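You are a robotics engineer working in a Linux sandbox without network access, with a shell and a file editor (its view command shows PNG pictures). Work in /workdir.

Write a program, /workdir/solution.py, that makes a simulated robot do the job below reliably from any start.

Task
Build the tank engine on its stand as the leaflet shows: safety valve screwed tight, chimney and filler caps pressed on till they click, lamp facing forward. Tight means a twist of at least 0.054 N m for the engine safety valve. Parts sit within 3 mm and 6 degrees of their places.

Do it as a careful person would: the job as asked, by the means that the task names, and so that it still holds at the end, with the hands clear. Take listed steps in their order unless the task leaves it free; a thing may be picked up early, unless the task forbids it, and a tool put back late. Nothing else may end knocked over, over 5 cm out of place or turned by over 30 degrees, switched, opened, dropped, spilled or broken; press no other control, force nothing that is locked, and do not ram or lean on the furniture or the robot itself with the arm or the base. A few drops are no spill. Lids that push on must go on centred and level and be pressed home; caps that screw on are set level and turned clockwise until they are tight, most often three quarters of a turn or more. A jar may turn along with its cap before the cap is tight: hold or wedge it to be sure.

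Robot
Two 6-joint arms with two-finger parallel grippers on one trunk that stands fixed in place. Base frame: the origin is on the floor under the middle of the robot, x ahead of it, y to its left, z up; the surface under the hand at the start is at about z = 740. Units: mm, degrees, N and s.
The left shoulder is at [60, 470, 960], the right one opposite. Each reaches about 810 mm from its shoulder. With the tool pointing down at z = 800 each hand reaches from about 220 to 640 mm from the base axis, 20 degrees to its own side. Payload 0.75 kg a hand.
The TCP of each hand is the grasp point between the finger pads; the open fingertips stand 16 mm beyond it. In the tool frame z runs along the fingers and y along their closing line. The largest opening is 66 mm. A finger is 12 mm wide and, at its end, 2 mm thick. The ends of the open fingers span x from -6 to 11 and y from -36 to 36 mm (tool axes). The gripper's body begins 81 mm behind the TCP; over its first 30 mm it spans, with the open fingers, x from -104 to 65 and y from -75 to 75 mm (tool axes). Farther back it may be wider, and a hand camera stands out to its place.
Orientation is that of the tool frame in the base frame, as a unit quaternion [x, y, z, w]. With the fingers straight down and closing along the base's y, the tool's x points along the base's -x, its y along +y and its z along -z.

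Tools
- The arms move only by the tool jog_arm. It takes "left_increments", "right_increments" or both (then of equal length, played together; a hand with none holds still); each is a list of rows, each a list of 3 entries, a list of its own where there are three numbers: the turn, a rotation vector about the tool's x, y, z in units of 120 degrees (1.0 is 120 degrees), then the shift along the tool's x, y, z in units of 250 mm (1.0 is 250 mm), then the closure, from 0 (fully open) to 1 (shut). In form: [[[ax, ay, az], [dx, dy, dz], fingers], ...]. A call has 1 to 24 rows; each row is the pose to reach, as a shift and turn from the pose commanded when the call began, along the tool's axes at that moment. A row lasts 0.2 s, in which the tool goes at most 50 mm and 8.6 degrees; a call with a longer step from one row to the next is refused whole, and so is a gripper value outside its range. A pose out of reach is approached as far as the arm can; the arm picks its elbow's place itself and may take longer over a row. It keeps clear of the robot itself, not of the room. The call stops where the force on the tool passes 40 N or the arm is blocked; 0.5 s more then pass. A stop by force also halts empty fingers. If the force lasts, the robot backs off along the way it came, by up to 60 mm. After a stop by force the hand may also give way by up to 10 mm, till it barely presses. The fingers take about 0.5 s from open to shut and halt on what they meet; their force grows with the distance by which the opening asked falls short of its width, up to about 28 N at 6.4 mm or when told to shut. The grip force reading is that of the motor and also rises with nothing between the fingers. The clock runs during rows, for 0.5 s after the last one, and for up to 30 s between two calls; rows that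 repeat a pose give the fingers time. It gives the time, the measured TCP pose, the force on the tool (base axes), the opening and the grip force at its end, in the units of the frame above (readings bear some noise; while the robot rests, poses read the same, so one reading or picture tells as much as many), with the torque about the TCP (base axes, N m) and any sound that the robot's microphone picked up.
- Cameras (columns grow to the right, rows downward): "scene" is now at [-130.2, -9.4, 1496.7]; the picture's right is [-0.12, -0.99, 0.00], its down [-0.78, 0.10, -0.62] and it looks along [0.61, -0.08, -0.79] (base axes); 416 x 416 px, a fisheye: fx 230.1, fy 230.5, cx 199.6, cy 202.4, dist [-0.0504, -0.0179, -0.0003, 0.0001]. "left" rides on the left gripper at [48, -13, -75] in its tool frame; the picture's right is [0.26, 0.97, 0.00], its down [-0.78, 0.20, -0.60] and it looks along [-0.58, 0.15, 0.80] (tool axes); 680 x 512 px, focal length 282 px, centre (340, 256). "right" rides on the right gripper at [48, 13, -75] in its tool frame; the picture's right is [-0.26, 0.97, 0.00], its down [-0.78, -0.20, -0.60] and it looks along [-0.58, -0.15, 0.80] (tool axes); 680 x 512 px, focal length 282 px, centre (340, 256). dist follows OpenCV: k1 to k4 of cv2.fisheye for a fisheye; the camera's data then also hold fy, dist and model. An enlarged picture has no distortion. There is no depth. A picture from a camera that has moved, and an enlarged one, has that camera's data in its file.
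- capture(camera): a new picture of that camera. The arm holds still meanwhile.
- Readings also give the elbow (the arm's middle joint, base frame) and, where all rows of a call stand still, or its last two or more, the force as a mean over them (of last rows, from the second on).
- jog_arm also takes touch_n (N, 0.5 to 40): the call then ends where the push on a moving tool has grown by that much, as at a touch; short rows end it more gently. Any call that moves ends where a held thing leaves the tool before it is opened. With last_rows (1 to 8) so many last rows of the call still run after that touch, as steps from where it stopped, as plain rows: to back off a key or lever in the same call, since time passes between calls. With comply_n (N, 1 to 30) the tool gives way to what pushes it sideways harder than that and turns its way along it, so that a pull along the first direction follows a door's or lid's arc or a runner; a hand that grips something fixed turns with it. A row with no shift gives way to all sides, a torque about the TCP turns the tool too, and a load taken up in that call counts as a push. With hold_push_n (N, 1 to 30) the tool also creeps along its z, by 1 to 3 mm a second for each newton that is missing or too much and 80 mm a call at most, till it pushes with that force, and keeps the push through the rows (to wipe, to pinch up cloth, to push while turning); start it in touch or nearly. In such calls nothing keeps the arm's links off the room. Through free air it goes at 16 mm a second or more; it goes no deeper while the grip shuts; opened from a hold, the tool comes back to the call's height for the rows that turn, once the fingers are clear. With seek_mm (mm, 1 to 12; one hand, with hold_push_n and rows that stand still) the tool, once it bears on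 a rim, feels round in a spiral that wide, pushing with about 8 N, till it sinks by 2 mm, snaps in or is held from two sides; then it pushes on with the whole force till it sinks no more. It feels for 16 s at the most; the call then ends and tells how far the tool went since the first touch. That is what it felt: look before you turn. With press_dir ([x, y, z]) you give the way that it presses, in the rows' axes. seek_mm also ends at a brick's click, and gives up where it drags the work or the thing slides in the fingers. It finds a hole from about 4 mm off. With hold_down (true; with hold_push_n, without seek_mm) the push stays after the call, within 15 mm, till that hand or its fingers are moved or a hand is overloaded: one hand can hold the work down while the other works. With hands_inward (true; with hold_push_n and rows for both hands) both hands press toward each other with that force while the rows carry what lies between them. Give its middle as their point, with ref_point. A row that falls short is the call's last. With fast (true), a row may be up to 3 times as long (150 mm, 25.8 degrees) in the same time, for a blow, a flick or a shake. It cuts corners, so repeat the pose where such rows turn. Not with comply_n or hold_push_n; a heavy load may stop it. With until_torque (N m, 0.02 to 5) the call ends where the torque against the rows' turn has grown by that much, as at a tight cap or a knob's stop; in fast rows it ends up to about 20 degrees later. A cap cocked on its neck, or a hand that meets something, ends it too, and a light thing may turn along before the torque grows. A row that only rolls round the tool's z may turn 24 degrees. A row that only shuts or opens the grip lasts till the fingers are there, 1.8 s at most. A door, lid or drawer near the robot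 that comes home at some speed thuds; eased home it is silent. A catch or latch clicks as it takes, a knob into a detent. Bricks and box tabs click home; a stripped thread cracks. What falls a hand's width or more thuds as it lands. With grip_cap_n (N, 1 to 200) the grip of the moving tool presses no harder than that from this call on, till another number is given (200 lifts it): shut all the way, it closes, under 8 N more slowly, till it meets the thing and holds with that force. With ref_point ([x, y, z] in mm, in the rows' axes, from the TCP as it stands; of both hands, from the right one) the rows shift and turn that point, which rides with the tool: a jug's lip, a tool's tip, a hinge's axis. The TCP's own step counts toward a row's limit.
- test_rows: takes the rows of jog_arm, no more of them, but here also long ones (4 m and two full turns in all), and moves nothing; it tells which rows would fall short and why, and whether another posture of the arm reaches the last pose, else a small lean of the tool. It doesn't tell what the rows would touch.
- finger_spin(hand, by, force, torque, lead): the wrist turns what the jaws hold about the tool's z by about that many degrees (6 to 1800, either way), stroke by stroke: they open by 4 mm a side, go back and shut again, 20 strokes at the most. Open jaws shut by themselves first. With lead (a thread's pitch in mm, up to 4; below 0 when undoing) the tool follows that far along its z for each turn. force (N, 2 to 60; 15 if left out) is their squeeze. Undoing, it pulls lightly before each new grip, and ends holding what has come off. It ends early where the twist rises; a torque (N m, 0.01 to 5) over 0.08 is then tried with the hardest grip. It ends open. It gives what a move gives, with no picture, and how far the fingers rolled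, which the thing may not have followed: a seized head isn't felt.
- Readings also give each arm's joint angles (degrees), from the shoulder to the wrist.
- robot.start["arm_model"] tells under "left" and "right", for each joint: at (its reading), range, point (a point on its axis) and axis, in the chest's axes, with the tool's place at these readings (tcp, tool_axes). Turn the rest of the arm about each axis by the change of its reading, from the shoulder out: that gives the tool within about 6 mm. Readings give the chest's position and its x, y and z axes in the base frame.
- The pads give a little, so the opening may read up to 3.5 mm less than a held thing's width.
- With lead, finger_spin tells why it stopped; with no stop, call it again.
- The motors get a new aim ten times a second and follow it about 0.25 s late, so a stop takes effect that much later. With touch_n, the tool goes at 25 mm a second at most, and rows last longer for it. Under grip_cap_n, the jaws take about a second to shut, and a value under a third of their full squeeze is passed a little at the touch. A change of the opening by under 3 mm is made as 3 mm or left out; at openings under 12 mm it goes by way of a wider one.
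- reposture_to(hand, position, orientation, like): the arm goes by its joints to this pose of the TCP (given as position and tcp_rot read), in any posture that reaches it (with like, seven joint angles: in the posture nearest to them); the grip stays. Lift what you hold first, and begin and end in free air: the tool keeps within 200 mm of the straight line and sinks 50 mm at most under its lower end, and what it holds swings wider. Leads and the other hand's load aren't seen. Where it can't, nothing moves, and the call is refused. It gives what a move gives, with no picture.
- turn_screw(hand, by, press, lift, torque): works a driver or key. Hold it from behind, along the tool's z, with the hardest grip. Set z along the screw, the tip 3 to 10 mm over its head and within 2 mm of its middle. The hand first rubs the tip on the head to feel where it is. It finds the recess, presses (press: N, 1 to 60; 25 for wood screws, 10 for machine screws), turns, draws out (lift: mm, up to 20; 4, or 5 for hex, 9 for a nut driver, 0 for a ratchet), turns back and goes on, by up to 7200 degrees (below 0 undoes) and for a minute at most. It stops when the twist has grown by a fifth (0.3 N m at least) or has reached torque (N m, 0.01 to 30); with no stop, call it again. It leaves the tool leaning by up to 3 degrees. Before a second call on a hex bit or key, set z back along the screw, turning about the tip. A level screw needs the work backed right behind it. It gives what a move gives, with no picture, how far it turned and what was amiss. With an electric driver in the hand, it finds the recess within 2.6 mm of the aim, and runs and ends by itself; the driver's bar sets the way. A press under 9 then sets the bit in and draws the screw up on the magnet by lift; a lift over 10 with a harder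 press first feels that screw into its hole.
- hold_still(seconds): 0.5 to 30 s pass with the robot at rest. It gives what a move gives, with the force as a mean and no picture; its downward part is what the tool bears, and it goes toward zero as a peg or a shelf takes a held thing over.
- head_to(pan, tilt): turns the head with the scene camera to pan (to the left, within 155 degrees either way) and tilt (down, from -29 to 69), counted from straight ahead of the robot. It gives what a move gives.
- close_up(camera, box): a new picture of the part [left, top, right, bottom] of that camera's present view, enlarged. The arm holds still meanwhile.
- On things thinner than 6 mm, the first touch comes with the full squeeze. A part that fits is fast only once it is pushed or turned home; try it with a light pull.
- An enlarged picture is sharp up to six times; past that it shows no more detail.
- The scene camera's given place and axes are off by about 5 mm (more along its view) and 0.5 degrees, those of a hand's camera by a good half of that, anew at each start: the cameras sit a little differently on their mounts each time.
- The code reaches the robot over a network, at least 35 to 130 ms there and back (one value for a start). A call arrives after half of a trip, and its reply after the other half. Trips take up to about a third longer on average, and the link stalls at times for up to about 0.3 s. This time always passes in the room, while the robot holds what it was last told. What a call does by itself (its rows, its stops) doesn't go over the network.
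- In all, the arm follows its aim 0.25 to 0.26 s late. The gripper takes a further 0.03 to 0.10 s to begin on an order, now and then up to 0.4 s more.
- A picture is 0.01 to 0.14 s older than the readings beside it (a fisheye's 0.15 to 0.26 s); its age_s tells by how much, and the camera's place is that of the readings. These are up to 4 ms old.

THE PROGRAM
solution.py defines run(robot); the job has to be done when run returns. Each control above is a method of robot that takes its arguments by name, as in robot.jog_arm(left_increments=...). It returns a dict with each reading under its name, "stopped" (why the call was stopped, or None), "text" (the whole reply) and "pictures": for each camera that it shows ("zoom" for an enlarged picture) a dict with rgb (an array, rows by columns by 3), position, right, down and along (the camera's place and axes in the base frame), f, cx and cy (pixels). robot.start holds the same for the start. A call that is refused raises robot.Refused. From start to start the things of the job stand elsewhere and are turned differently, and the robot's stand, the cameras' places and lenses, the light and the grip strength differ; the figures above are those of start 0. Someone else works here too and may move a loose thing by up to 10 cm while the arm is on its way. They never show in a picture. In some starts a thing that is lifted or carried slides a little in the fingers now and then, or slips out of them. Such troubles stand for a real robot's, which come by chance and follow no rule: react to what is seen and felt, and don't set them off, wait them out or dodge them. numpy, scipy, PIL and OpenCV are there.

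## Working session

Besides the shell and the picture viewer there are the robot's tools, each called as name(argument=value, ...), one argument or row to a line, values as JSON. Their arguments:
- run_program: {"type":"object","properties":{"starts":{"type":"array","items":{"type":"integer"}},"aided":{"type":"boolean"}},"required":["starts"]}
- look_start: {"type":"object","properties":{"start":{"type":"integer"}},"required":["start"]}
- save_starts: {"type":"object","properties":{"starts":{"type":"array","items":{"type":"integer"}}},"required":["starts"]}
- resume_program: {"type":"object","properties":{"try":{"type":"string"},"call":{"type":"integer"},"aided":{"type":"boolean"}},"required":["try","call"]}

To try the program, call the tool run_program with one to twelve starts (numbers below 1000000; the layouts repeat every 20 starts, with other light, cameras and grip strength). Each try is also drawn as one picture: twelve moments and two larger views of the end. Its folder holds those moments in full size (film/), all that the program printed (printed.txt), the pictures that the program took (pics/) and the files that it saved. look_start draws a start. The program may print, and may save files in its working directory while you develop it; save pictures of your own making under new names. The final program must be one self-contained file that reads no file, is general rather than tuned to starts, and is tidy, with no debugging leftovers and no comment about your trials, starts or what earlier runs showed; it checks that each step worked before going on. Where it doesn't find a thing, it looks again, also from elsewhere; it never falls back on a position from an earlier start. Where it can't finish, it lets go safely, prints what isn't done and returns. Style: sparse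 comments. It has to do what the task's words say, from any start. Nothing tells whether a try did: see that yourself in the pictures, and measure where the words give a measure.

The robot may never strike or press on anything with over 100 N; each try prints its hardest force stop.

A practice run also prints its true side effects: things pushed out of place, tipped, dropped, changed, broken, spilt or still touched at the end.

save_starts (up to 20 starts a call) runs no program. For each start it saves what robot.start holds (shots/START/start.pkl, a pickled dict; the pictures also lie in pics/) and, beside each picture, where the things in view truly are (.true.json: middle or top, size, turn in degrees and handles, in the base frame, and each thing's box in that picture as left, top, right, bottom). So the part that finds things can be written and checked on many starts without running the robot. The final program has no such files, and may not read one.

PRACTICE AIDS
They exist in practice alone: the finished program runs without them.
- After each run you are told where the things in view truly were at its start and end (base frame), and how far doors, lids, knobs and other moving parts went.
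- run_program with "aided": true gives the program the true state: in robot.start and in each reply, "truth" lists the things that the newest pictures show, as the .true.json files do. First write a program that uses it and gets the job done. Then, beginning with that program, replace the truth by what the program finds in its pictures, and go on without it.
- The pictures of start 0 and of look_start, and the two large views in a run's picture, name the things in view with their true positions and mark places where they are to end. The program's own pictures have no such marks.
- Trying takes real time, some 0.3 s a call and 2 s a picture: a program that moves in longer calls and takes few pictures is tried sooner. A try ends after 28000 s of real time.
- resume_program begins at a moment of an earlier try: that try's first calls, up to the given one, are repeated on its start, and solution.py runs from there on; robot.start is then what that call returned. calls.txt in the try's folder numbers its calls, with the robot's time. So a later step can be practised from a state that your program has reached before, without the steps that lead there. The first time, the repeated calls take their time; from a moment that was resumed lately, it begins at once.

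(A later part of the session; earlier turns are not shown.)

```bash
cd /workdir/dev; python3 - <<'E'
from dv import *
for s in (0,1,2):
    L=pickle.load(open(f'../runs/028_start{s}/log.pkl','rb'))
    for tag in dict.fromkeys(l[0] for l in L):
        X=[l for l in L if l[0]==tag]; P=np.array([l[4] for l in X]); J=np.array([l[6] for l in X])
        for k in range(3): print(s,tag,'xyz'[k],*(10*np.diff(P[:,k])).round().astype(int))
        if s==2: print('  q6',*(10*np.diff(J[:,6])).round().astype(int))
E
```

```text
0 0.2 x -1 -1 0 0 0 0 1 1 0 1 1 0 0 1 0 0 0 1 0 0 -2 1 0 0 0 0 2 0 0 1 0 0 0 0 0 0 0 0 0 0 0 0 -1 1 1 0 0 0 0 -1 0 -1 0 1 -1 0 -1 0 0 0 0 1 0 -1 0 3 0 1 -1 -1
0 0.2 y 1 1 2 0 0 1 2 1 1 0 3 1 3 3 1 2 2 0 2 1 12 1 1 1 0 2 3 1 1 2 9 0 1 1 0 1 1 0 1 0 0 0 1 -1 0 -1 -1 0 0 -1 0 -1 -2 -9 0 -1 -1 -1 -11 -1 -1 -1 0 -1 -1 -1 -1 -8 -1 0
0 0.2 z -2 -1 0 0 0 -1 0 0 0 1 -2 0 -1 2 0 0 0 -5 -1 0 5 0 0 0 0 0 -2 0 -1 0 1 0 0 0 0 -1 0 0 0 -1 0 0 0 0 1 1 -1 0 -1 0 -1 -1 0 -1 0 -1 0 -1 0 0 1 0 0 -1 0 2 1 -3 -1 -1
0 3.3 x -1 -3 0 0 2 -4 0 0 1 -3 -4 0 1 3 6 2 1 -1 3 -1 2 1 -2 0
0 3.3 y 2 32 33 32 37 30 31 38 34 46 31 30 -1 -34 -34 -37 -30 -36 -33 -33 -39 -27 -32 -34
0 3.3 z -1 1 -2 1 1 -1 0 2 0 0 0 1 0 2 -2 1 -1 2 -2 -2 2 -2 -1 1
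0 11.3 x 1 -3 -8 -6 -3 2 15 8 -2 -10 0 -1
0 11.3 y 82 112 118 106 112 121 -80 -115 -110 -114 -119 -118
0 11.3 z -1 -2 -1 3 12 8 -5 -7 -10 -19 -3 -3
1 0.2 x 1 2 1 1 1 1 4 0 0 1 0 1 4 1 0 1 -1 0 -1 0 0 0 0 0 -1 1 1 1 0 -1 0 0 0 0 1 0 0 0 1 0 -1 0 0 0 0 1 0 0 0 -1 0 0 -1 0 0 1 1 0 -1 0 0 0 0 1 -1 0 0 1 0 0
1 0.2 y 0 1 2 1 -1 1 3 1 1 3 1 1 2 1 0 1 8 0 1 1 5 0 1 0 4 0 1 4 2 1 0 1 0 1 4 1 1 0 0 0 0 0 0 0 0 0 0 0 -2 0 -1 0 -1 0 -1 0 -6 -2 0 -1 0 -1 0 -1 0 -9 0 -1 -1 0
1 0.2 z 1 0 0 0 -3 1 -1 0 2 -1 0 -1 -1 0 0 0 -1 -1 -1 0 0 -1 -1 0 -2 0 0 0 0 -1 0 -1 -1 -1 -1 -1 0 0 0 -1 -1 0 -1 0 -1 0 0 0 -2 -1 -1 -1 0 -1 0 0 1 -1 0 -1 0 0 0 0 0 0 0 0 0 0
1 3.3 x 0 -1 3 -3 1 -3 -2 -2 1 -2 0 -1 2 3 3 4 1 1 1 2 0 -1 0 -1
1 3.3 y 3 31 29 35 34 35 33 33 31 34 33 30 -3 -32 -30 -32 -33 -33 -29 -42 -30 -30 -27 -36
1 3.3 z 0 0 -2 2 1 -2 1 -1 5 0 2 1 1 0 0 -2 -1 3 -5 0 -2 -3 0 1
1 11.3 x -1 -7 -6 -10 0 1 13 13 2 -2 2 0
1 11.3 y 84 109 111 115 109 117 -79 -115 -111 -111 -113 -115
1 11.3 z -1 0 -1 4 12 7 1 -4 -6 -15 -4 -3
2 0.1 x 7 0 1 -5 0 -2 4 0 2 -2 -1 -1 0 -1 -1 -2 -1 -2 -1 -3 -1 -2 0 -2 1 1 -1 1 0 -1 1 1 -1 1 0 -1 0 0 0 0 1 -1 0 1 0 0 1 -1 1 1 -1 0 0 -1 0 0 0 0 0 0
2 0.1 y 1 1 5 1 0 1 0 1 0 0 1 -1 1 -1 1 2 1 0 1 1 0 0 0 0 0 0 0 0 0 1 0 0 1 0 0 0 0 0 0 1 0 0 0 0 0 0 0 0 0 0 0 0 0 0 1 0 0 1 0 0
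2 0.1 z 1 -1 -2 0 -1 0 -1 -2 -4 -2 -2 -2 -4 -2 -4 -6 -2 -1 -2 1 -2 -1 -1 0 1 1 1 1 0 0 1 1 1 0 0 0 0 0 -1 0 0 0 0 0 0 0 0 1 1 0 -1 0 -1 0 0 0 0 0 0 0
  q6 0 0 1 4 0 0 5 0 0 0 0 5 0 0 0 4 0 0 0 3 0 0 0 3 0 0 3 0 2 4 0 0 -2 0 0 0 0 -2 0 -2 -1 -3 0 0 -3 0 0 -3 0 0 0 -2 0 -2 0 0 -2 -1 -3 0
2 1.3 x 8 -3 -5 -4 3 -4 4 -4 -2 3 2 3 -10 6 10 0 -5 -1 9 0 -5 0 0 -5
2 1.3 y 0 0 -3 0 0 1 0 5 0 0 1 -3 1 2 -2 0 0 1 -1 0 0 0 0 0
2 1.3 z -12 0 -1 1 0 0 0 0 1 0 0 2 -1 1 2 -1 1 -4 2 0 1 0 0 1
  q6 8 11 14 14 13 11 13 14 13 15 10 14 -8 -13 -12 -14 -12 -13 -12 -13 -13 -14 -12 -13
2 5.3 x 1 -2 3 -5 5 -5 3 3 -6 11 -8 2 1 -1 -1 3
2 5.3 y 0 0 0 0 0 0 -1 0 0 0 -1 2 0 0 0 0
2 5.3 z 0 0 0 1 0 0 1 -1 1 -2 -1 1 -1 0 0 0
  q6 44 55 53 53 50 57 51 52 -46 -52 -53 -50 -56 -50 -55 -53
```

```bash
cd /workdir; wc -l src/*.py dev/*.py
```

```text
   139 src/a_base.py
   152 src/b_shape.py
   193 src/c_models.py
   294 src/d_vision.py
   312 src/e_search.py
   250 src/f_arm.py
   285 src/g_scene.py
   241 src/h_plan.py
   262 src/i_build.py
    46 dev/b8.py
    57 dev/bundle.py
    33 dev/colour.py
    25 dev/deadband.py
    36 dev/det.py
    57 dev/dv.py
    66 dev/exp.py
    25 dev/farcap.py
    16 dev/fing.py
    25 dev/fric.py
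    21 dev/gmm.py
    75 dev/hook.py
    21 dev/init8.py
    21 dev/init8b.py
    39 dev/kin0.py
    11 dev/lk.py
    41 dev/plan.py
     9 dev/plan2.py
     9 dev/plot.py
    46 dev/reg.py
    17 dev/replay.py
    10 dev/setnum.py
    72 dev/sfm.py
    16 dev/sheet.py
     8 dev/show.py
     8 dev/t.py
    19 dev/view0.py
  2957 total
```

```bash
cd /workdir; cat src/a_base.py src/b_shape.py src/c_models.py
```

```text
"""Builds the model tank engine on its stand, in the order of its leaflet."""
from collections import namedtuple
from functools import cache

import cv2
import numpy as np
from scipy.linalg import block_diag
from scipy.spatial import ConvexHull
from scipy.spatial.transform import Rotation

HANDS = ("left", "right")
UP = np.array([0.0, 0.0, 1.0])
RANDOM = np.random.default_rng(1)


# ---------------------------------------------------------------- frames

def rot(vector):
    """Rotation matrix (or a stack of them) of a rotation vector in degrees."""
    vector = np.array(vector, float)
    return Rotation.from_rotvec(vector.reshape(-1, 3), degrees=True).as_matrix().reshape(vector.shape + (3,))


def rotvec(matrix):
    return Rotation.from_matrix(matrix).as_rotvec(degrees=True)


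def about(axis, angle):
    return rot(np.multiply.outer(angle, np.eye(3)["xyz".index(axis)]))


def frame(R=np.eye(3), p=(0, 0, 0)):
    R, p = np.asarray(R, float), np.asarray(p, float)
    T = np.zeros(np.broadcast_shapes(R.shape[:-2], p.shape[:-1]) + (4, 4))
    T[..., :3, :3], T[..., :3, 3], T[..., 3, 3] = R, p, 1
    return T


def shift(x, y=None, z=None):
    return frame(p=x if y is None else (x, y, z))


def inv(T):
    R = np.swapaxes(T[..., :3, :3], -1, -2)
    return frame(R, -(R @ T[..., :3, 3:])[..., 0])


def apply(T, points):
    return np.asarray(points, float) @ T[:3, :3].T + T[:3, 3]


def unit(v):
    return v / np.maximum(norm(v), 1e-12)[..., None]


def norm(v):
    return np.sqrt(np.sum(np.square(v), -1))


def angle(a, b):
    return np.degrees(np.arccos(np.clip(np.sum(unit(a) * unit(b), -1), -1, 1)))


def swing(a, b):
    """The smallest rotation that takes direction a to b."""
    axis = np.cross(a, b)
    if norm(axis) < 1e-9:
        axis = np.cross(a, np.eye(3)[np.argmin(np.abs(a))])
    return rot(unit(axis) * angle(a, b))


def turned(T, R, point):
    return frame(R, point - R @ point) @ T


def heading(T):
    return np.degrees(np.arctan2(T[1, 0], T[0, 0]))


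# ---------------------------------------------------------------- arm kinematics

SHOULDER = {"left": np.array([60, 470, 960.1]), "right": np.array([60, -470, 960.1])}
MIRROR = {"left": np.array([-1, 1, 1, -1, 1, -1]), "right": np.ones(6)}
ELBOW_OFFSET, LINK, WRIST = 59.5, 300.0, 199.7
UPPER_ARM = np.hypot(ELBOW_OFFSET, LINK)
BEND = np.degrees(np.arctan2(ELBOW_OFFSET, LINK))
Q_LOW = np.array([-120, -60, 26, -150, 14, -170])
Q_HIGH = np.array([120, 69, 155, 150, 121, 170])
DOWN = np.diag([-1.0, 1.0, -1.0])


def chain(hand, q):
    """Tool pose, joint axes and points on them."""
    q = np.asarray(q, float)
    R = np.broadcast_to(np.eye(3), q.shape[:-1] + (3, 3))
    p = np.broadcast_to(SHOULDER[hand], q.shape[:-1] + (3,))
    links = {1: (ELBOW_OFFSET, 0, LINK), 2: (0, 0, LINK), 5: (0, 0, WRIST)}
    axes, points = [], []
    for j, axis in enumerate("zyyzyz"):
        axes.append(R[..., "xyz".index(axis)])
        points.append(p)
        R = R @ about(axis, q[..., j])
        p = p + R @ np.array(links.get(j, (0, 0, 0)), float)
    return frame(R, p), np.stack(axes, -2), np.stack(points, -2)


def forward(hand, q):
    return chain(hand, q)[0]


def jacobian(hand, q, point=(0, 0, 0)):
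    """Shift (mm) of a point of the tool, and its turn (degrees), for a degree of each joint."""
    T, axes, points = chain(hand, q)
    return np.vstack([np.radians(np.cross(axes, apply(T, point) - points)).T, axes.T])


def joints_for(hand, T):
    """Joint angles for a tool pose, elbow up; out of reach the elbow is straight."""
    w = T[..., :3, 3] - WRIST * T[..., :3, 2] - SHOULDER[hand]
    q1 = np.degrees(np.arctan2(w[..., 1], w[..., 0]))
    bend = np.arccos(np.clip((np.sum(w * w, -1) - UPPER_ARM ** 2 - LINK ** 2) / (2 * UPPER_ARM * LINK), -1, 1))
    lean = np.arctan2(np.hypot(w[..., 0], w[..., 1]), w[..., 2])
    q2 = np.degrees(lean - np.arctan2(LINK * np.sin(bend), UPPER_ARM + LINK * np.cos(bend))) - BEND
    q3 = np.degrees(bend) + BEND
    M = np.swapaxes(about("z", q1) @ about("y", q2 + q3), -1, -2) @ T[..., :3, :3]
    q4 = np.arctan2(M[..., 1, 2], M[..., 0, 2])
    q5 = np.arccos(np.clip(M[..., 2, 2], -1, 1))
    q6 = np.arctan2(M[..., 2, 1], -M[..., 2, 0])
    return np.stack([q1, q2, q3, np.degrees(q4), np.degrees(q5), np.degrees(q6)], -1)


def joint_room(q):
    """Degrees to the nearest end of the comfortable joint range."""
    return np.minimum(q - Q_LOW, Q_HIGH - q).min(-1)


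def camera_mount(hand):
    side = 1 if hand == "right" else -1
    return frame(about("z", 15 * side) @ about("y", -36.65) @ about("z", 90), (48.2, 13.0 * side, -74.6 - 0.5 * side))
from a_base import *


# ---------------------------------------------------------------- shapes made of convex pieces

def box(x0, x1, y0, y1, z0, z1):
    return np.array([(x, y, z) for x in (x0, x1) for y in (y0, y1) for z in (z0, z1)], float)


def lathe(profile, at=(0, 0, 0), axis="z", sides=28):
    """Corners of a body of revolution; the profile lists (radius, place along the axis)."""
    a = 2 * np.pi * np.arange(sides) / sides
    grow = 1 + (np.pi / sides) ** 2 / 6 if sides > 8 else 1
    p = np.array([(grow * r * np.cos(t), grow * r * np.sin(t), h) for r, h in profile for t in (a if r else [0])])
    return np.roll(p, {"z": 0, "x": 1, "y": 2}[axis], 1) + at


def prism(outline, lo, hi, axis="y"):
    """Corners of an outline drawn out along an axis."""
    return np.array([np.insert(np.array(p, float), "xyz".index(axis), h) for p in outline for h in (lo, hi)])


class Shape:
    """A union of convex pieces, each given by its corners and its paint."""

    def __init__(self, pieces, bevel=0.0):
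        self.corners = np.vstack([corners for corners, _ in pieces])
        self.paints, self.bevel = np.array([paint for _, paint in pieces]), bevel
        self.planes, self.balls, self.triangles = [], [], []
        ends, sides, owner, first = [], [], [], 0
        for k, (corners, _) in enumerate(pieces):
            hull = ConvexHull(corners)
            normals = hull.equations[:, :3]
            self.planes.append(np.unique(hull.equations.round(5) + 0.0, axis=0))
            middle = (corners.min(0) + corners.max(0)) / 2
            self.balls.append(np.r_[middle, norm(corners - middle).max()])
            self.triangles.append((corners[hull.simplices], normals))
            for c in range(3):
                other = hull.neighbors[:, c]
                keep = (other > np.arange(len(other))) & (np.sum(normals * normals[other], 1) < 0.99999)
                ends.append(np.delete(hull.simplices[keep], c, 1) + first)
                sides.append(np.stack([normals[keep], normals[other[keep]]], 1))
                owner.append(np.full(keep.sum(), k))
            first += len(corners)
        self.balls, self.first_corner = np.array(self.balls), np.cumsum([0] + [len(corners) for corners, _ in pieces[:-1]])
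        faces = [len(planes) for planes in self.planes]
        self.first_face = np.cumsum(faces) - faces
        self.face_paints, self.face_normals = np.repeat(self.paints, faces), np.vstack(self.planes)[:, :3]
        self.low, self.high = self.corners.min(0), self.corners.max(0)
        self.middle = (self.low + self.high) / 2
        self.radius = norm(self.corners - self.middle).max()
        ends, sides, owner = np.vstack(ends), np.vstack(sides), np.concatenate(owner)
        count = np.ceil(norm(self.corners[ends[:, 0]] - self.corners[ends[:, 1]]) / 12).astype(int)
        edge = np.repeat(np.arange(len(ends)), count)
        nth = np.arange(len(edge)) - np.repeat(np.cumsum(count) - count, count)
        self.ends, self.sides, self.owner = ends[edge], sides[edge], owner[edge]
        self.span = np.stack([nth, nth + 1], 1) / count[edge, None]
        self.sharp = np.sum(self.sides[:, 0] * self.sides[:, 1], 1) < 0.6
        a, b = self.corners[self.ends[:, 0]], self.corners[self.ends[:, 1]]
        self.segments = a[:, None] + (b - a)[:, None] * self.span[:, :, None]
        self.inset = -bevel * self.sides.sum(1) * (self.sharp & (norm(b - a) > 6))[:, None]
        self._skins = {}

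    def depth(self, points, within=1e3):
        """Distance of points from the shape, below 0 inside; never too large."""
        out = np.full(len(points), float(within))
        for planes, ball in zip(self.planes, self.balls):
            near = np.flatnonzero(np.sum((points - ball[:3]) ** 2, 1) < (ball[3] + within) ** 2)
            if len(near):
                out[near] = np.minimum(out[near], (planes[:, :3] @ points[near].T + planes[:, 3:]).max(0))
        return out

    def cast(self, eye, points):
        """How far along the rays from eye to points (1 at the point) the shape is met, and the face met."""
        rays = points - eye
        hit, face = np.full(len(points), np.inf), np.full(len(points), -1)
        to = self.balls[:, :3] - eye
        along = to @ unit(rays).T
        near = np.sum(to * to, 1)[:, None] - np.maximum(along, 0) ** 2 < self.balls[:, 3:] ** 2
        for k in np.flatnonzero(near.any(1)):
            i = np.flatnonzero(near[k])
            planes = self.planes[k]
            gap = planes[:, :3] @ eye + planes[:, 3]
            closing = -(planes[:, :3] / np.abs(gap + 1e-9)[:, None]) @ rays[i].T
            front = np.flatnonzero(gap > 0)
            if len(front):
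                last = closing[front].argmin(0)
                rate = closing[front[last], np.arange(len(i))]
                good = (rate > np.maximum(-closing[gap <= 0].min(0), 1 / hit[i]))
                hit[i[good]], face[i[good]] = 1 / rate[good], self.first_face[k] + front[last[good]]
        return hit, face

    def skin(self, count):
        """About so many even points of the outside, with their normals, pieces and the area of each."""
        if count not in self._skins:
            corners = np.vstack([t for t, _ in self.triangles])
            normals = np.vstack([n for _, n in self.triangles])
            piece = np.concatenate([np.full(len(n), k) for k, (_, n) in enumerate(self.triangles)])
            area = np.cumsum(norm(np.cross(corners[:, 1] - corners[:, 0], corners[:, 2] - corners[:, 0])) / 2)
            k = np.arange(count) + 0.5
            i = np.searchsorted(area, k / count * area[-1])
            u = (k[:, None] * [0.7548777, 0.5698403]) % 1
            u = np.where(u.sum(1, keepdims=True) > 1, 1 - u, u)
            p = corners[i, 0] + np.einsum("nk,nkj->nj", u, corners[i, 1:] - corners[i, :1])
            out = self.depth(p + 0.05 * normals[i], 1) > 0
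            self._skins[count] = p[out], normals[i][out], piece[i][out], area[-1] / count
        return self._skins[count]


class Body:
    """Anything with a pose: a part, a tool or a camera. It rides on its carrier, if it has one."""

    def __init__(self, kind, shape, local, carrier=None):
        self.kind, self.shape, self.local, self.carrier = kind, shape, local, carrier
        self.rivals = []

    @property
    def T(self):
        return self.carrier.T @ self.local if self.carrier else self.local

    @T.setter
    def T(self, T):
        self.local = inv(self.carrier.T) @ T if self.carrier else T

    @property
    def middle(self):
        return apply(self.T, self.shape.middle) if self.shape else self.T[:3, 3]

    def at(self, T):
        return Body(self.kind, self.shape, T)

    def rides_on(self, other):
        return self is other or (self.carrier is not None and self.carrier.rides_on(other))


def first_hit(eye, points, bodies):
    """How far along the rays from eye to points a body is met, and its paint there."""
    hit, paint = np.full(len(points), np.inf), np.full(len(points), -1)
    rays = unit(points - eye)
    for body in bodies:
        to = body.middle - eye
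        i = np.flatnonzero(to @ to - np.maximum(rays @ to, 0) ** 2 < body.shape.radius ** 2)
        if len(i):
            back = inv(body.T)
            t, face = body.shape.cast(apply(back, eye), apply(back, points[i]))
            nearer = t < hit[i]
            hit[i[nearer]], paint[i[nearer]] = t[nearer], body.shape.face_paints[face[nearer]]
    return hit, paint


def in_sight(eye, points, bodies, slack=0.4):
    return first_hit(eye, points, bodies)[0] > 1 - slack / norm(points - eye)
from b_shape import *


# ---------------------------------------------------------------- the kit: x forward, y left, z up from a part's foot

WOOD, BOARD, SLATE, PAPER, YELLOW, GREEN, BLACK, RED, BLUE, BRASS, COPPER, STEEL, WHITE, CREAM, SPOKES = range(15)
SIDES = (1, -1)
FOOTPLATE_PINS = [(111.0, 0), (88.0, 0), (70.0, 0), (47.0, 0), (-42.0, 0), (91.0, 36.0), (75.0, 36.0), (-77.5, 0)] + [
    (x, s * y) for s in SIDES for x, y in ((33.0, 34.5), (-32.0, 34.5), (-77.5, 35.0), (-110.5, 18.0))]


def bench():
    pieces = [(box(-380.0, 380.0, -110.0, 200.0, -9.0, 0), BOARD), (box(-140.0, 140.0, -42.0, 42.0, 0, 8.0), SLATE),
              (lathe([(10.0, 0), (10.0, 8.8)], (90.0, -80.0, 0)), WOOD)]
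    for s in SIDES:
        pieces += [(box(-112.0, 112.0, s * 23.0, s * 28.7, 8.0, 16.0), STEEL),
                   (box(s * 112.0, s * 124.0, -15.0, 15.0, 8.0, 33.8) + [2, 0, 0], WOOD)]
        for x, way in ((45.0, 1), (45.0, -1), (-45.0, 1), (-45.0, -1)):
            wedge = [(x + way * 6.8, 16.0), (x + way * 21.0, 16.0), (x + way * 21.0, 24.0), (x + way * 17.8, 24.0)]
            pieces.append((prism(wedge, s * 22.8, s * 28.9), YELLOW))
    for x in (230.0, 315.0):
        for y in (119.0, 171.0):
            pieces.append((box(x - 21.0, x + 21.0, y - 3.0, y + 3.0, 0, 3.0), WOOD))
            for s in SIDES:
                wedge = [(x + s * 6.8, 3.0), (x + s * 21.0, 3.0), (x + s * 21.0, 11.1), (x + s * 17.8, 11.1)]
                pieces.append((prism(wedge, y - 3.0, y + 3.0), WOOD))
    return pieces


def table():
    return [(box(-625, 625, -560, 240, -39, -9), WOOD)]


def leaflet():
    return [(prism([(0, 0), (150, 274), (210, 0)], -210.5, 210.5), PAPER)]


def wheelset():
    pieces = [(lathe([(3.5, -20.0), (3.5, 20.0)], axis="y", sides=12), STEEL)]
    for s in SIDES:
        pieces += [(lathe([(21.0, s * 20.0), (21.0, s * 21.3)], axis="y", sides=36), STEEL),
                   (lathe([(19.0, s * 21.3), (19.0, s * 28.4)], axis="y", sides=36), STEEL),
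                   (lathe([(15.9, s * 28.4), (15.9, s * 28.4 + s / 5)], axis="y"), SPOKES)]
    return pieces


def chassis():
    pieces = [(box(36.0, 120.0, -46.0, 46.0, -2.8, 0), BLACK), (box(-120.0, -26.0, -46.0, 46.0, -2.8, 0), BLACK)]
    for s in SIDES:
        y = s * 16.0, s * 19.0
        pieces += [(box(-26.0, 36.0, s * 16.0, s * 46.0, -2.8, 0), BLACK),
                   (box(s * 116.0, s * 120.0, -45.0, 45.0, -27.0, -2.8), RED),
                   (lathe([(3.9, s * 120.0), (3.9, s * 127.0)], (0, 0, -15.0), "x", 12), BLACK),
                   (lathe([(9.0, s * 127.0), (9.0, s * 128.5)], (0, 0, -15.0), "x", 20), STEEL),
                   (box(-51, 47, *y, -22.5, -2.8), BLACK), (box(-43, 39, *y, -35, -22.5), BLACK),
                   (lathe([(8.5, 72.2), (8.5, 99.7)], (0, s * 32.0, -17.0), "x", 16), GREEN)]
        pieces += [(prism([(slot, -2.8), (e * 116.0, -2.8), (e * 116.0, -24), (e * 71, -35.0), (slot, -35.0)], *y), BLACK)
                   for e, slot in ((1, 47), (-1, -51))]
    return pieces + [(lathe([(2.5, 0), (2.5, 5.3), (1.4, 7.1)], (x, y, 0), sides=12), STEEL) for x, y in FOOTPLATE_PINS]


def toolbox():
    return [(box(-15.0, 15.0, -7.5, 7.5, 0, 15.6), RED), (box(-15.5, 15.5, -8.0, 8.0, 15.6, 17.6), BLACK)]


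def tank():
    badge = lathe([(1, -10.7), (1, 10.7)], axis="y", sides=20) * [9.7, 1, 6.0] + [0, 0, 14.8]
    return [(box(-52.5, 52.5, -10.5, 10.5, 0, 29.0), GREEN), (badge, RED),
            (lathe([(3.85, 29.0), (3.85, 34.4), (3.1, 36.0)], (40.0, 0, 0), sides=16), BRASS)]


def lamp():
    return [(lathe([(7.0, 0), (7.0, 19.0)], sides=20), WHITE), (lathe([(7.0, 19.0), (4.0, 22.0)], sides=20), WHITE),
            (lathe([(4.0, 22.0), (4.0, 25.0)], sides=16), WHITE),
            (lathe([(4.9, 5), (4.9, 8.0), (2.5, 9.2)], (0, 0, 13.0), "x", 16), BRASS)]


def smokebox():
    return [(box(-17.5, 17.5, -18.0, 18.0, 0, 8.0), BLACK), (box(-17.5, 17.5, -16.0, 16.0, 8.0, 20), BLACK),
            (lathe([(24.0, -18.0), (24.0, 18.0)], (0, 0, 36.0), "x", 36), BLACK),
            (lathe([(19.7, 18.0), (19.7, 19.8), (8, 22.2)], (0, 0, 36.0), "x"), BLACK),
            (box(21, 23.2, -1.0, 1.0, 36.0, 45.0), STEEL),
            (lathe([(12.0, 55), (12.0, 61.0)], sides=24), BLACK),
            (lathe([(4.8, 61.0), (4.8, 69.2), (3.8, 71.0)], sides=16), COPPER)]


def boiler():
    pieces = [(lathe([(21.0, -57.0), (21.0, 57.0)], (0, 0, 36.0), "x", 36), GREEN),
              (box(36.0, 52.0, -15.0, 15.0, 0, 22), BLACK), (box(-56.9, -33.0, -15.0, 15.0, 0, 22), BLACK),
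              (lathe([(11.0, 52), (11.0, 58.0)], (37.0, 0, 0), sides=24), GREEN),
              (lathe([(4.0, 58.0), (4.0, 65.2), (2.9, 67.0)], (37.0, 0, 0), sides=16), COPPER),
              (lathe([(13.0, 51), (13.0, 58.0)], (3.0, 0, 0), sides=24), GREEN),
              (lathe([(6.5, 58.0), (6.5, 65.2), (5.4, 67.0)], (3.0, 0, 0), sides=16), COPPER),
              (lathe([(8.0, 55), (8.0, 65.5)], (-33.0, 0, 0), sides=20), COPPER)]
    return pieces + [(lathe([(21.3, x - 1.6), (21.3, x + 1.6)], (0, 0, 36.0), "x", 36), BRASS)
                     for x in (-54.5, -16.5, 19.5, 54.5)]


def valve():
    return [(lathe([(2.9, -6.8), (3.5, -6.0), (3.5, 0)], sides=16), BRASS),
            (lathe([(8.66, 0), (8.66, 5.0)], sides=6), BRASS),
            (lathe([(6.5, 5.0), (8.0, 7.0), (8.0, 21.0), (6.7, 22.2)], sides=24), BRASS),
            (lathe([(5.5, 22.2), (5.5, 23.8)], sides=16), STEEL)]


def sand_dome():
    return [(lathe([(10.95, 0), (10.95, 0.8), (10.4, 3.0)]), GREEN),
            (lathe([(10.4, 3.0), (10.4, 13.0), (9.65, 15.6), (7.4, 18.1), (4.0, 19.7)]), GREEN),
            (lathe([(4.0, 19.7), (4.0, 21.7), (0, 22.6)], sides=16), BRASS)]


def steam_dome():
    return [(lathe([(13.4, 0), (13.4, 0.5), (12.45, 3.0)]), BRASS),
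            (lathe([(12.45, 3.0), (12.45, 17.0), (11.85, 21.0), (9.2, 24.2), (4.7, 26.3), (0, 27.0)]), BRASS)]


def bunker():
    return [(box(-9.25, 9.25, -30.0, 30.0, 0, 36.0), GREEN), (box(-7, 7, -28, 28, 36.0, 39), BLACK)]


def gas_tank():
    return [(lathe([(12.0, 0), (12.75, 0.8), (12.75, 38.0), (8.5, 43.0)]), BLUE),
            (lathe([(2.8, 43.0), (2.8, 48.9)], sides=12), BLUE)]


def cab():
    pieces = []
    for s in SIDES:
        y = s * 41.5, s * 44.0
        pieces += [(box(s * 20.0, s * 22.5, -44.0, 44.0, 0, 84.0), GREEN), (box(-20.0, 20.0, *y, 0, 41.8), GREEN),
                   (box(-20.0, 20.0, *y, 76.0, 84.0), GREEN), (box(-20.0, 20.0, s * 28.0, s * 41.5, 0, 5.2), BLACK),
                   (box(-14.5, 14.5, s * 41.5, s * 45.0, 41.8, 42.8), BRASS)]
        for e in SIDES:
            pieces += [(box(e * 14.5, e * 20.0, *y, 41.8, 76.0), GREEN),
                       (lathe([(10.1, s * 19.6), (10.1, s * 22.9)], (0, e * 27.0, 66.0), "x", 20), BRASS)]
    return pieces


def roof():
    arch = [(y, 6.2 + 1.3 + 7.2 * (1 - (y / 48.0) ** 2)) for y in np.linspace(-48.0, 48.0, 11)]
    return [(prism(arch + [(-48.0, 6.2), (48.0, 6.2)], -26.5, 26.5, "x"), CREAM),
            (box(-8.9, 8.9, -8.9, 8.9, 14, 24.8), BLACK), (box(-18, 18, -40, 40, 0, 6.2), BLACK)]


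def cap():
    return [(lathe([(7.5, 0), (7.5, 10.4), (6.5, 12.2)], sides=24), BRASS),
            (lathe([(6.5, 12.2), (6.5, 12.2 + 1 / 8)], sides=24), BRASS)]


def chimney():
    return [(lathe([(12.0, 0), (12.0, 0.7), (7.75, 6.6)]), BLACK), (lathe([(7.75, 6.6), (7.75, 37.8)], sides=24), BLACK),
            (lathe([(7.75, 37.8), (10.8, 42.6), (10.8, 45.5)]), COPPER), (lathe([(8.95, 45.5), (8.95, 48.0)]), COPPER)]


def finger():
    """The finger on the tool's +y side, shut."""
    blade = np.vstack([box(-2.2, 7.8, 0.05, 1.45, 17.0, 17.0), box(-23.8, 20.1, 6.0, 29.5, -45.5, -45.5)])
    base = [(-23.8, -45.5), (20.1, -45.5), (19.0, -57.5), (19.0, -80), (-6.1, -80), (-25.1, -53.5)]
    return [(blade, BLACK), (lathe([(8.8, 6.7), (8.8, 25.3)], (18.5, 0, -49.8), "y", 24), BLACK),
            (prism(base, 6.3, 25.3), BLACK)]


def palm():
    return [(box(-27, 37, -77.5, 77.5, -108, -77), BLACK), (box(35, 72, -30, 30, -100, -63.5), BLACK),
            (prism([(-25, -108), (-25, -135), (-68, -147), (-108, -128), (-98, -102)], -28, 28), BLACK),
            (box(-34, 34, -34, 34, -235, -108), BLACK)]


def shroud():
    """More than all that a hand may hide."""
    return [(np.vstack([box(-20, 25, -50, 50, 30, 30), box(-45, 85, -95, 95, -150, -60)]), BLACK),
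            (box(-130, 50, -50, 50, -250, -80), BLACK)]


def limb():
    return [(lathe([(50, -45), (50, LINK + 45)], sides=8), BLACK)]


MODELS = {"wheelset": wheelset, "chassis": chassis, "toolbox": toolbox, "tank": tank, "lamp": lamp,
          "smokebox": smokebox, "boiler": boiler, "valve": valve, "sand dome": sand_dome, "steam dome": steam_dome,
          "bunker": bunker, "gas tank": gas_tank, "cab": cab, "roof": roof, "cap": cap, "chimney": chimney,
          "bench": bench, "table": table, "leaflet": leaflet, "finger": finger, "palm": palm,
          "shroud": shroud, "limb": limb}
SHAPES = {kind: Shape(model(), 0 if kind == "finger" else 0.15) for kind, model in MODELS.items()}
SHAPES["board"], SHAPES["fixtures"] = Shape(bench()[:1]), Shape(bench()[1:])
SHAPES["other finger"] = Shape([(corners * [1, -1, 1], paint) for corners, paint in finger()])

# Large and telling parts come first: what they explain can't be taken for a small one.
KIT = {"chassis": 1, "cab": 1, "boiler": 1, "tank": 2, "roof": 1, "smokebox": 1, "bunker": 1, "gas tank": 1, "wheelset": 2,
       "chimney": 1, "steam dome": 1, "toolbox": 1, "sand dome": 1, "valve": 1, "lamp": 1, "cap": 2}
WEIGHTS = {"chassis": 0.68, "boiler": 0.4, "smokebox": 0.3, "wheelset": 0.14, "cab": 0.15, "tank": 0.1, "bunker": 0.1, "gas tank": 0.08}
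ROUND = ("gas tank", "chimney", "steam dome", "sand dome", "valve", "cap")
TWO_WAY = ("toolbox", "bunker", "cab", "roof")
```

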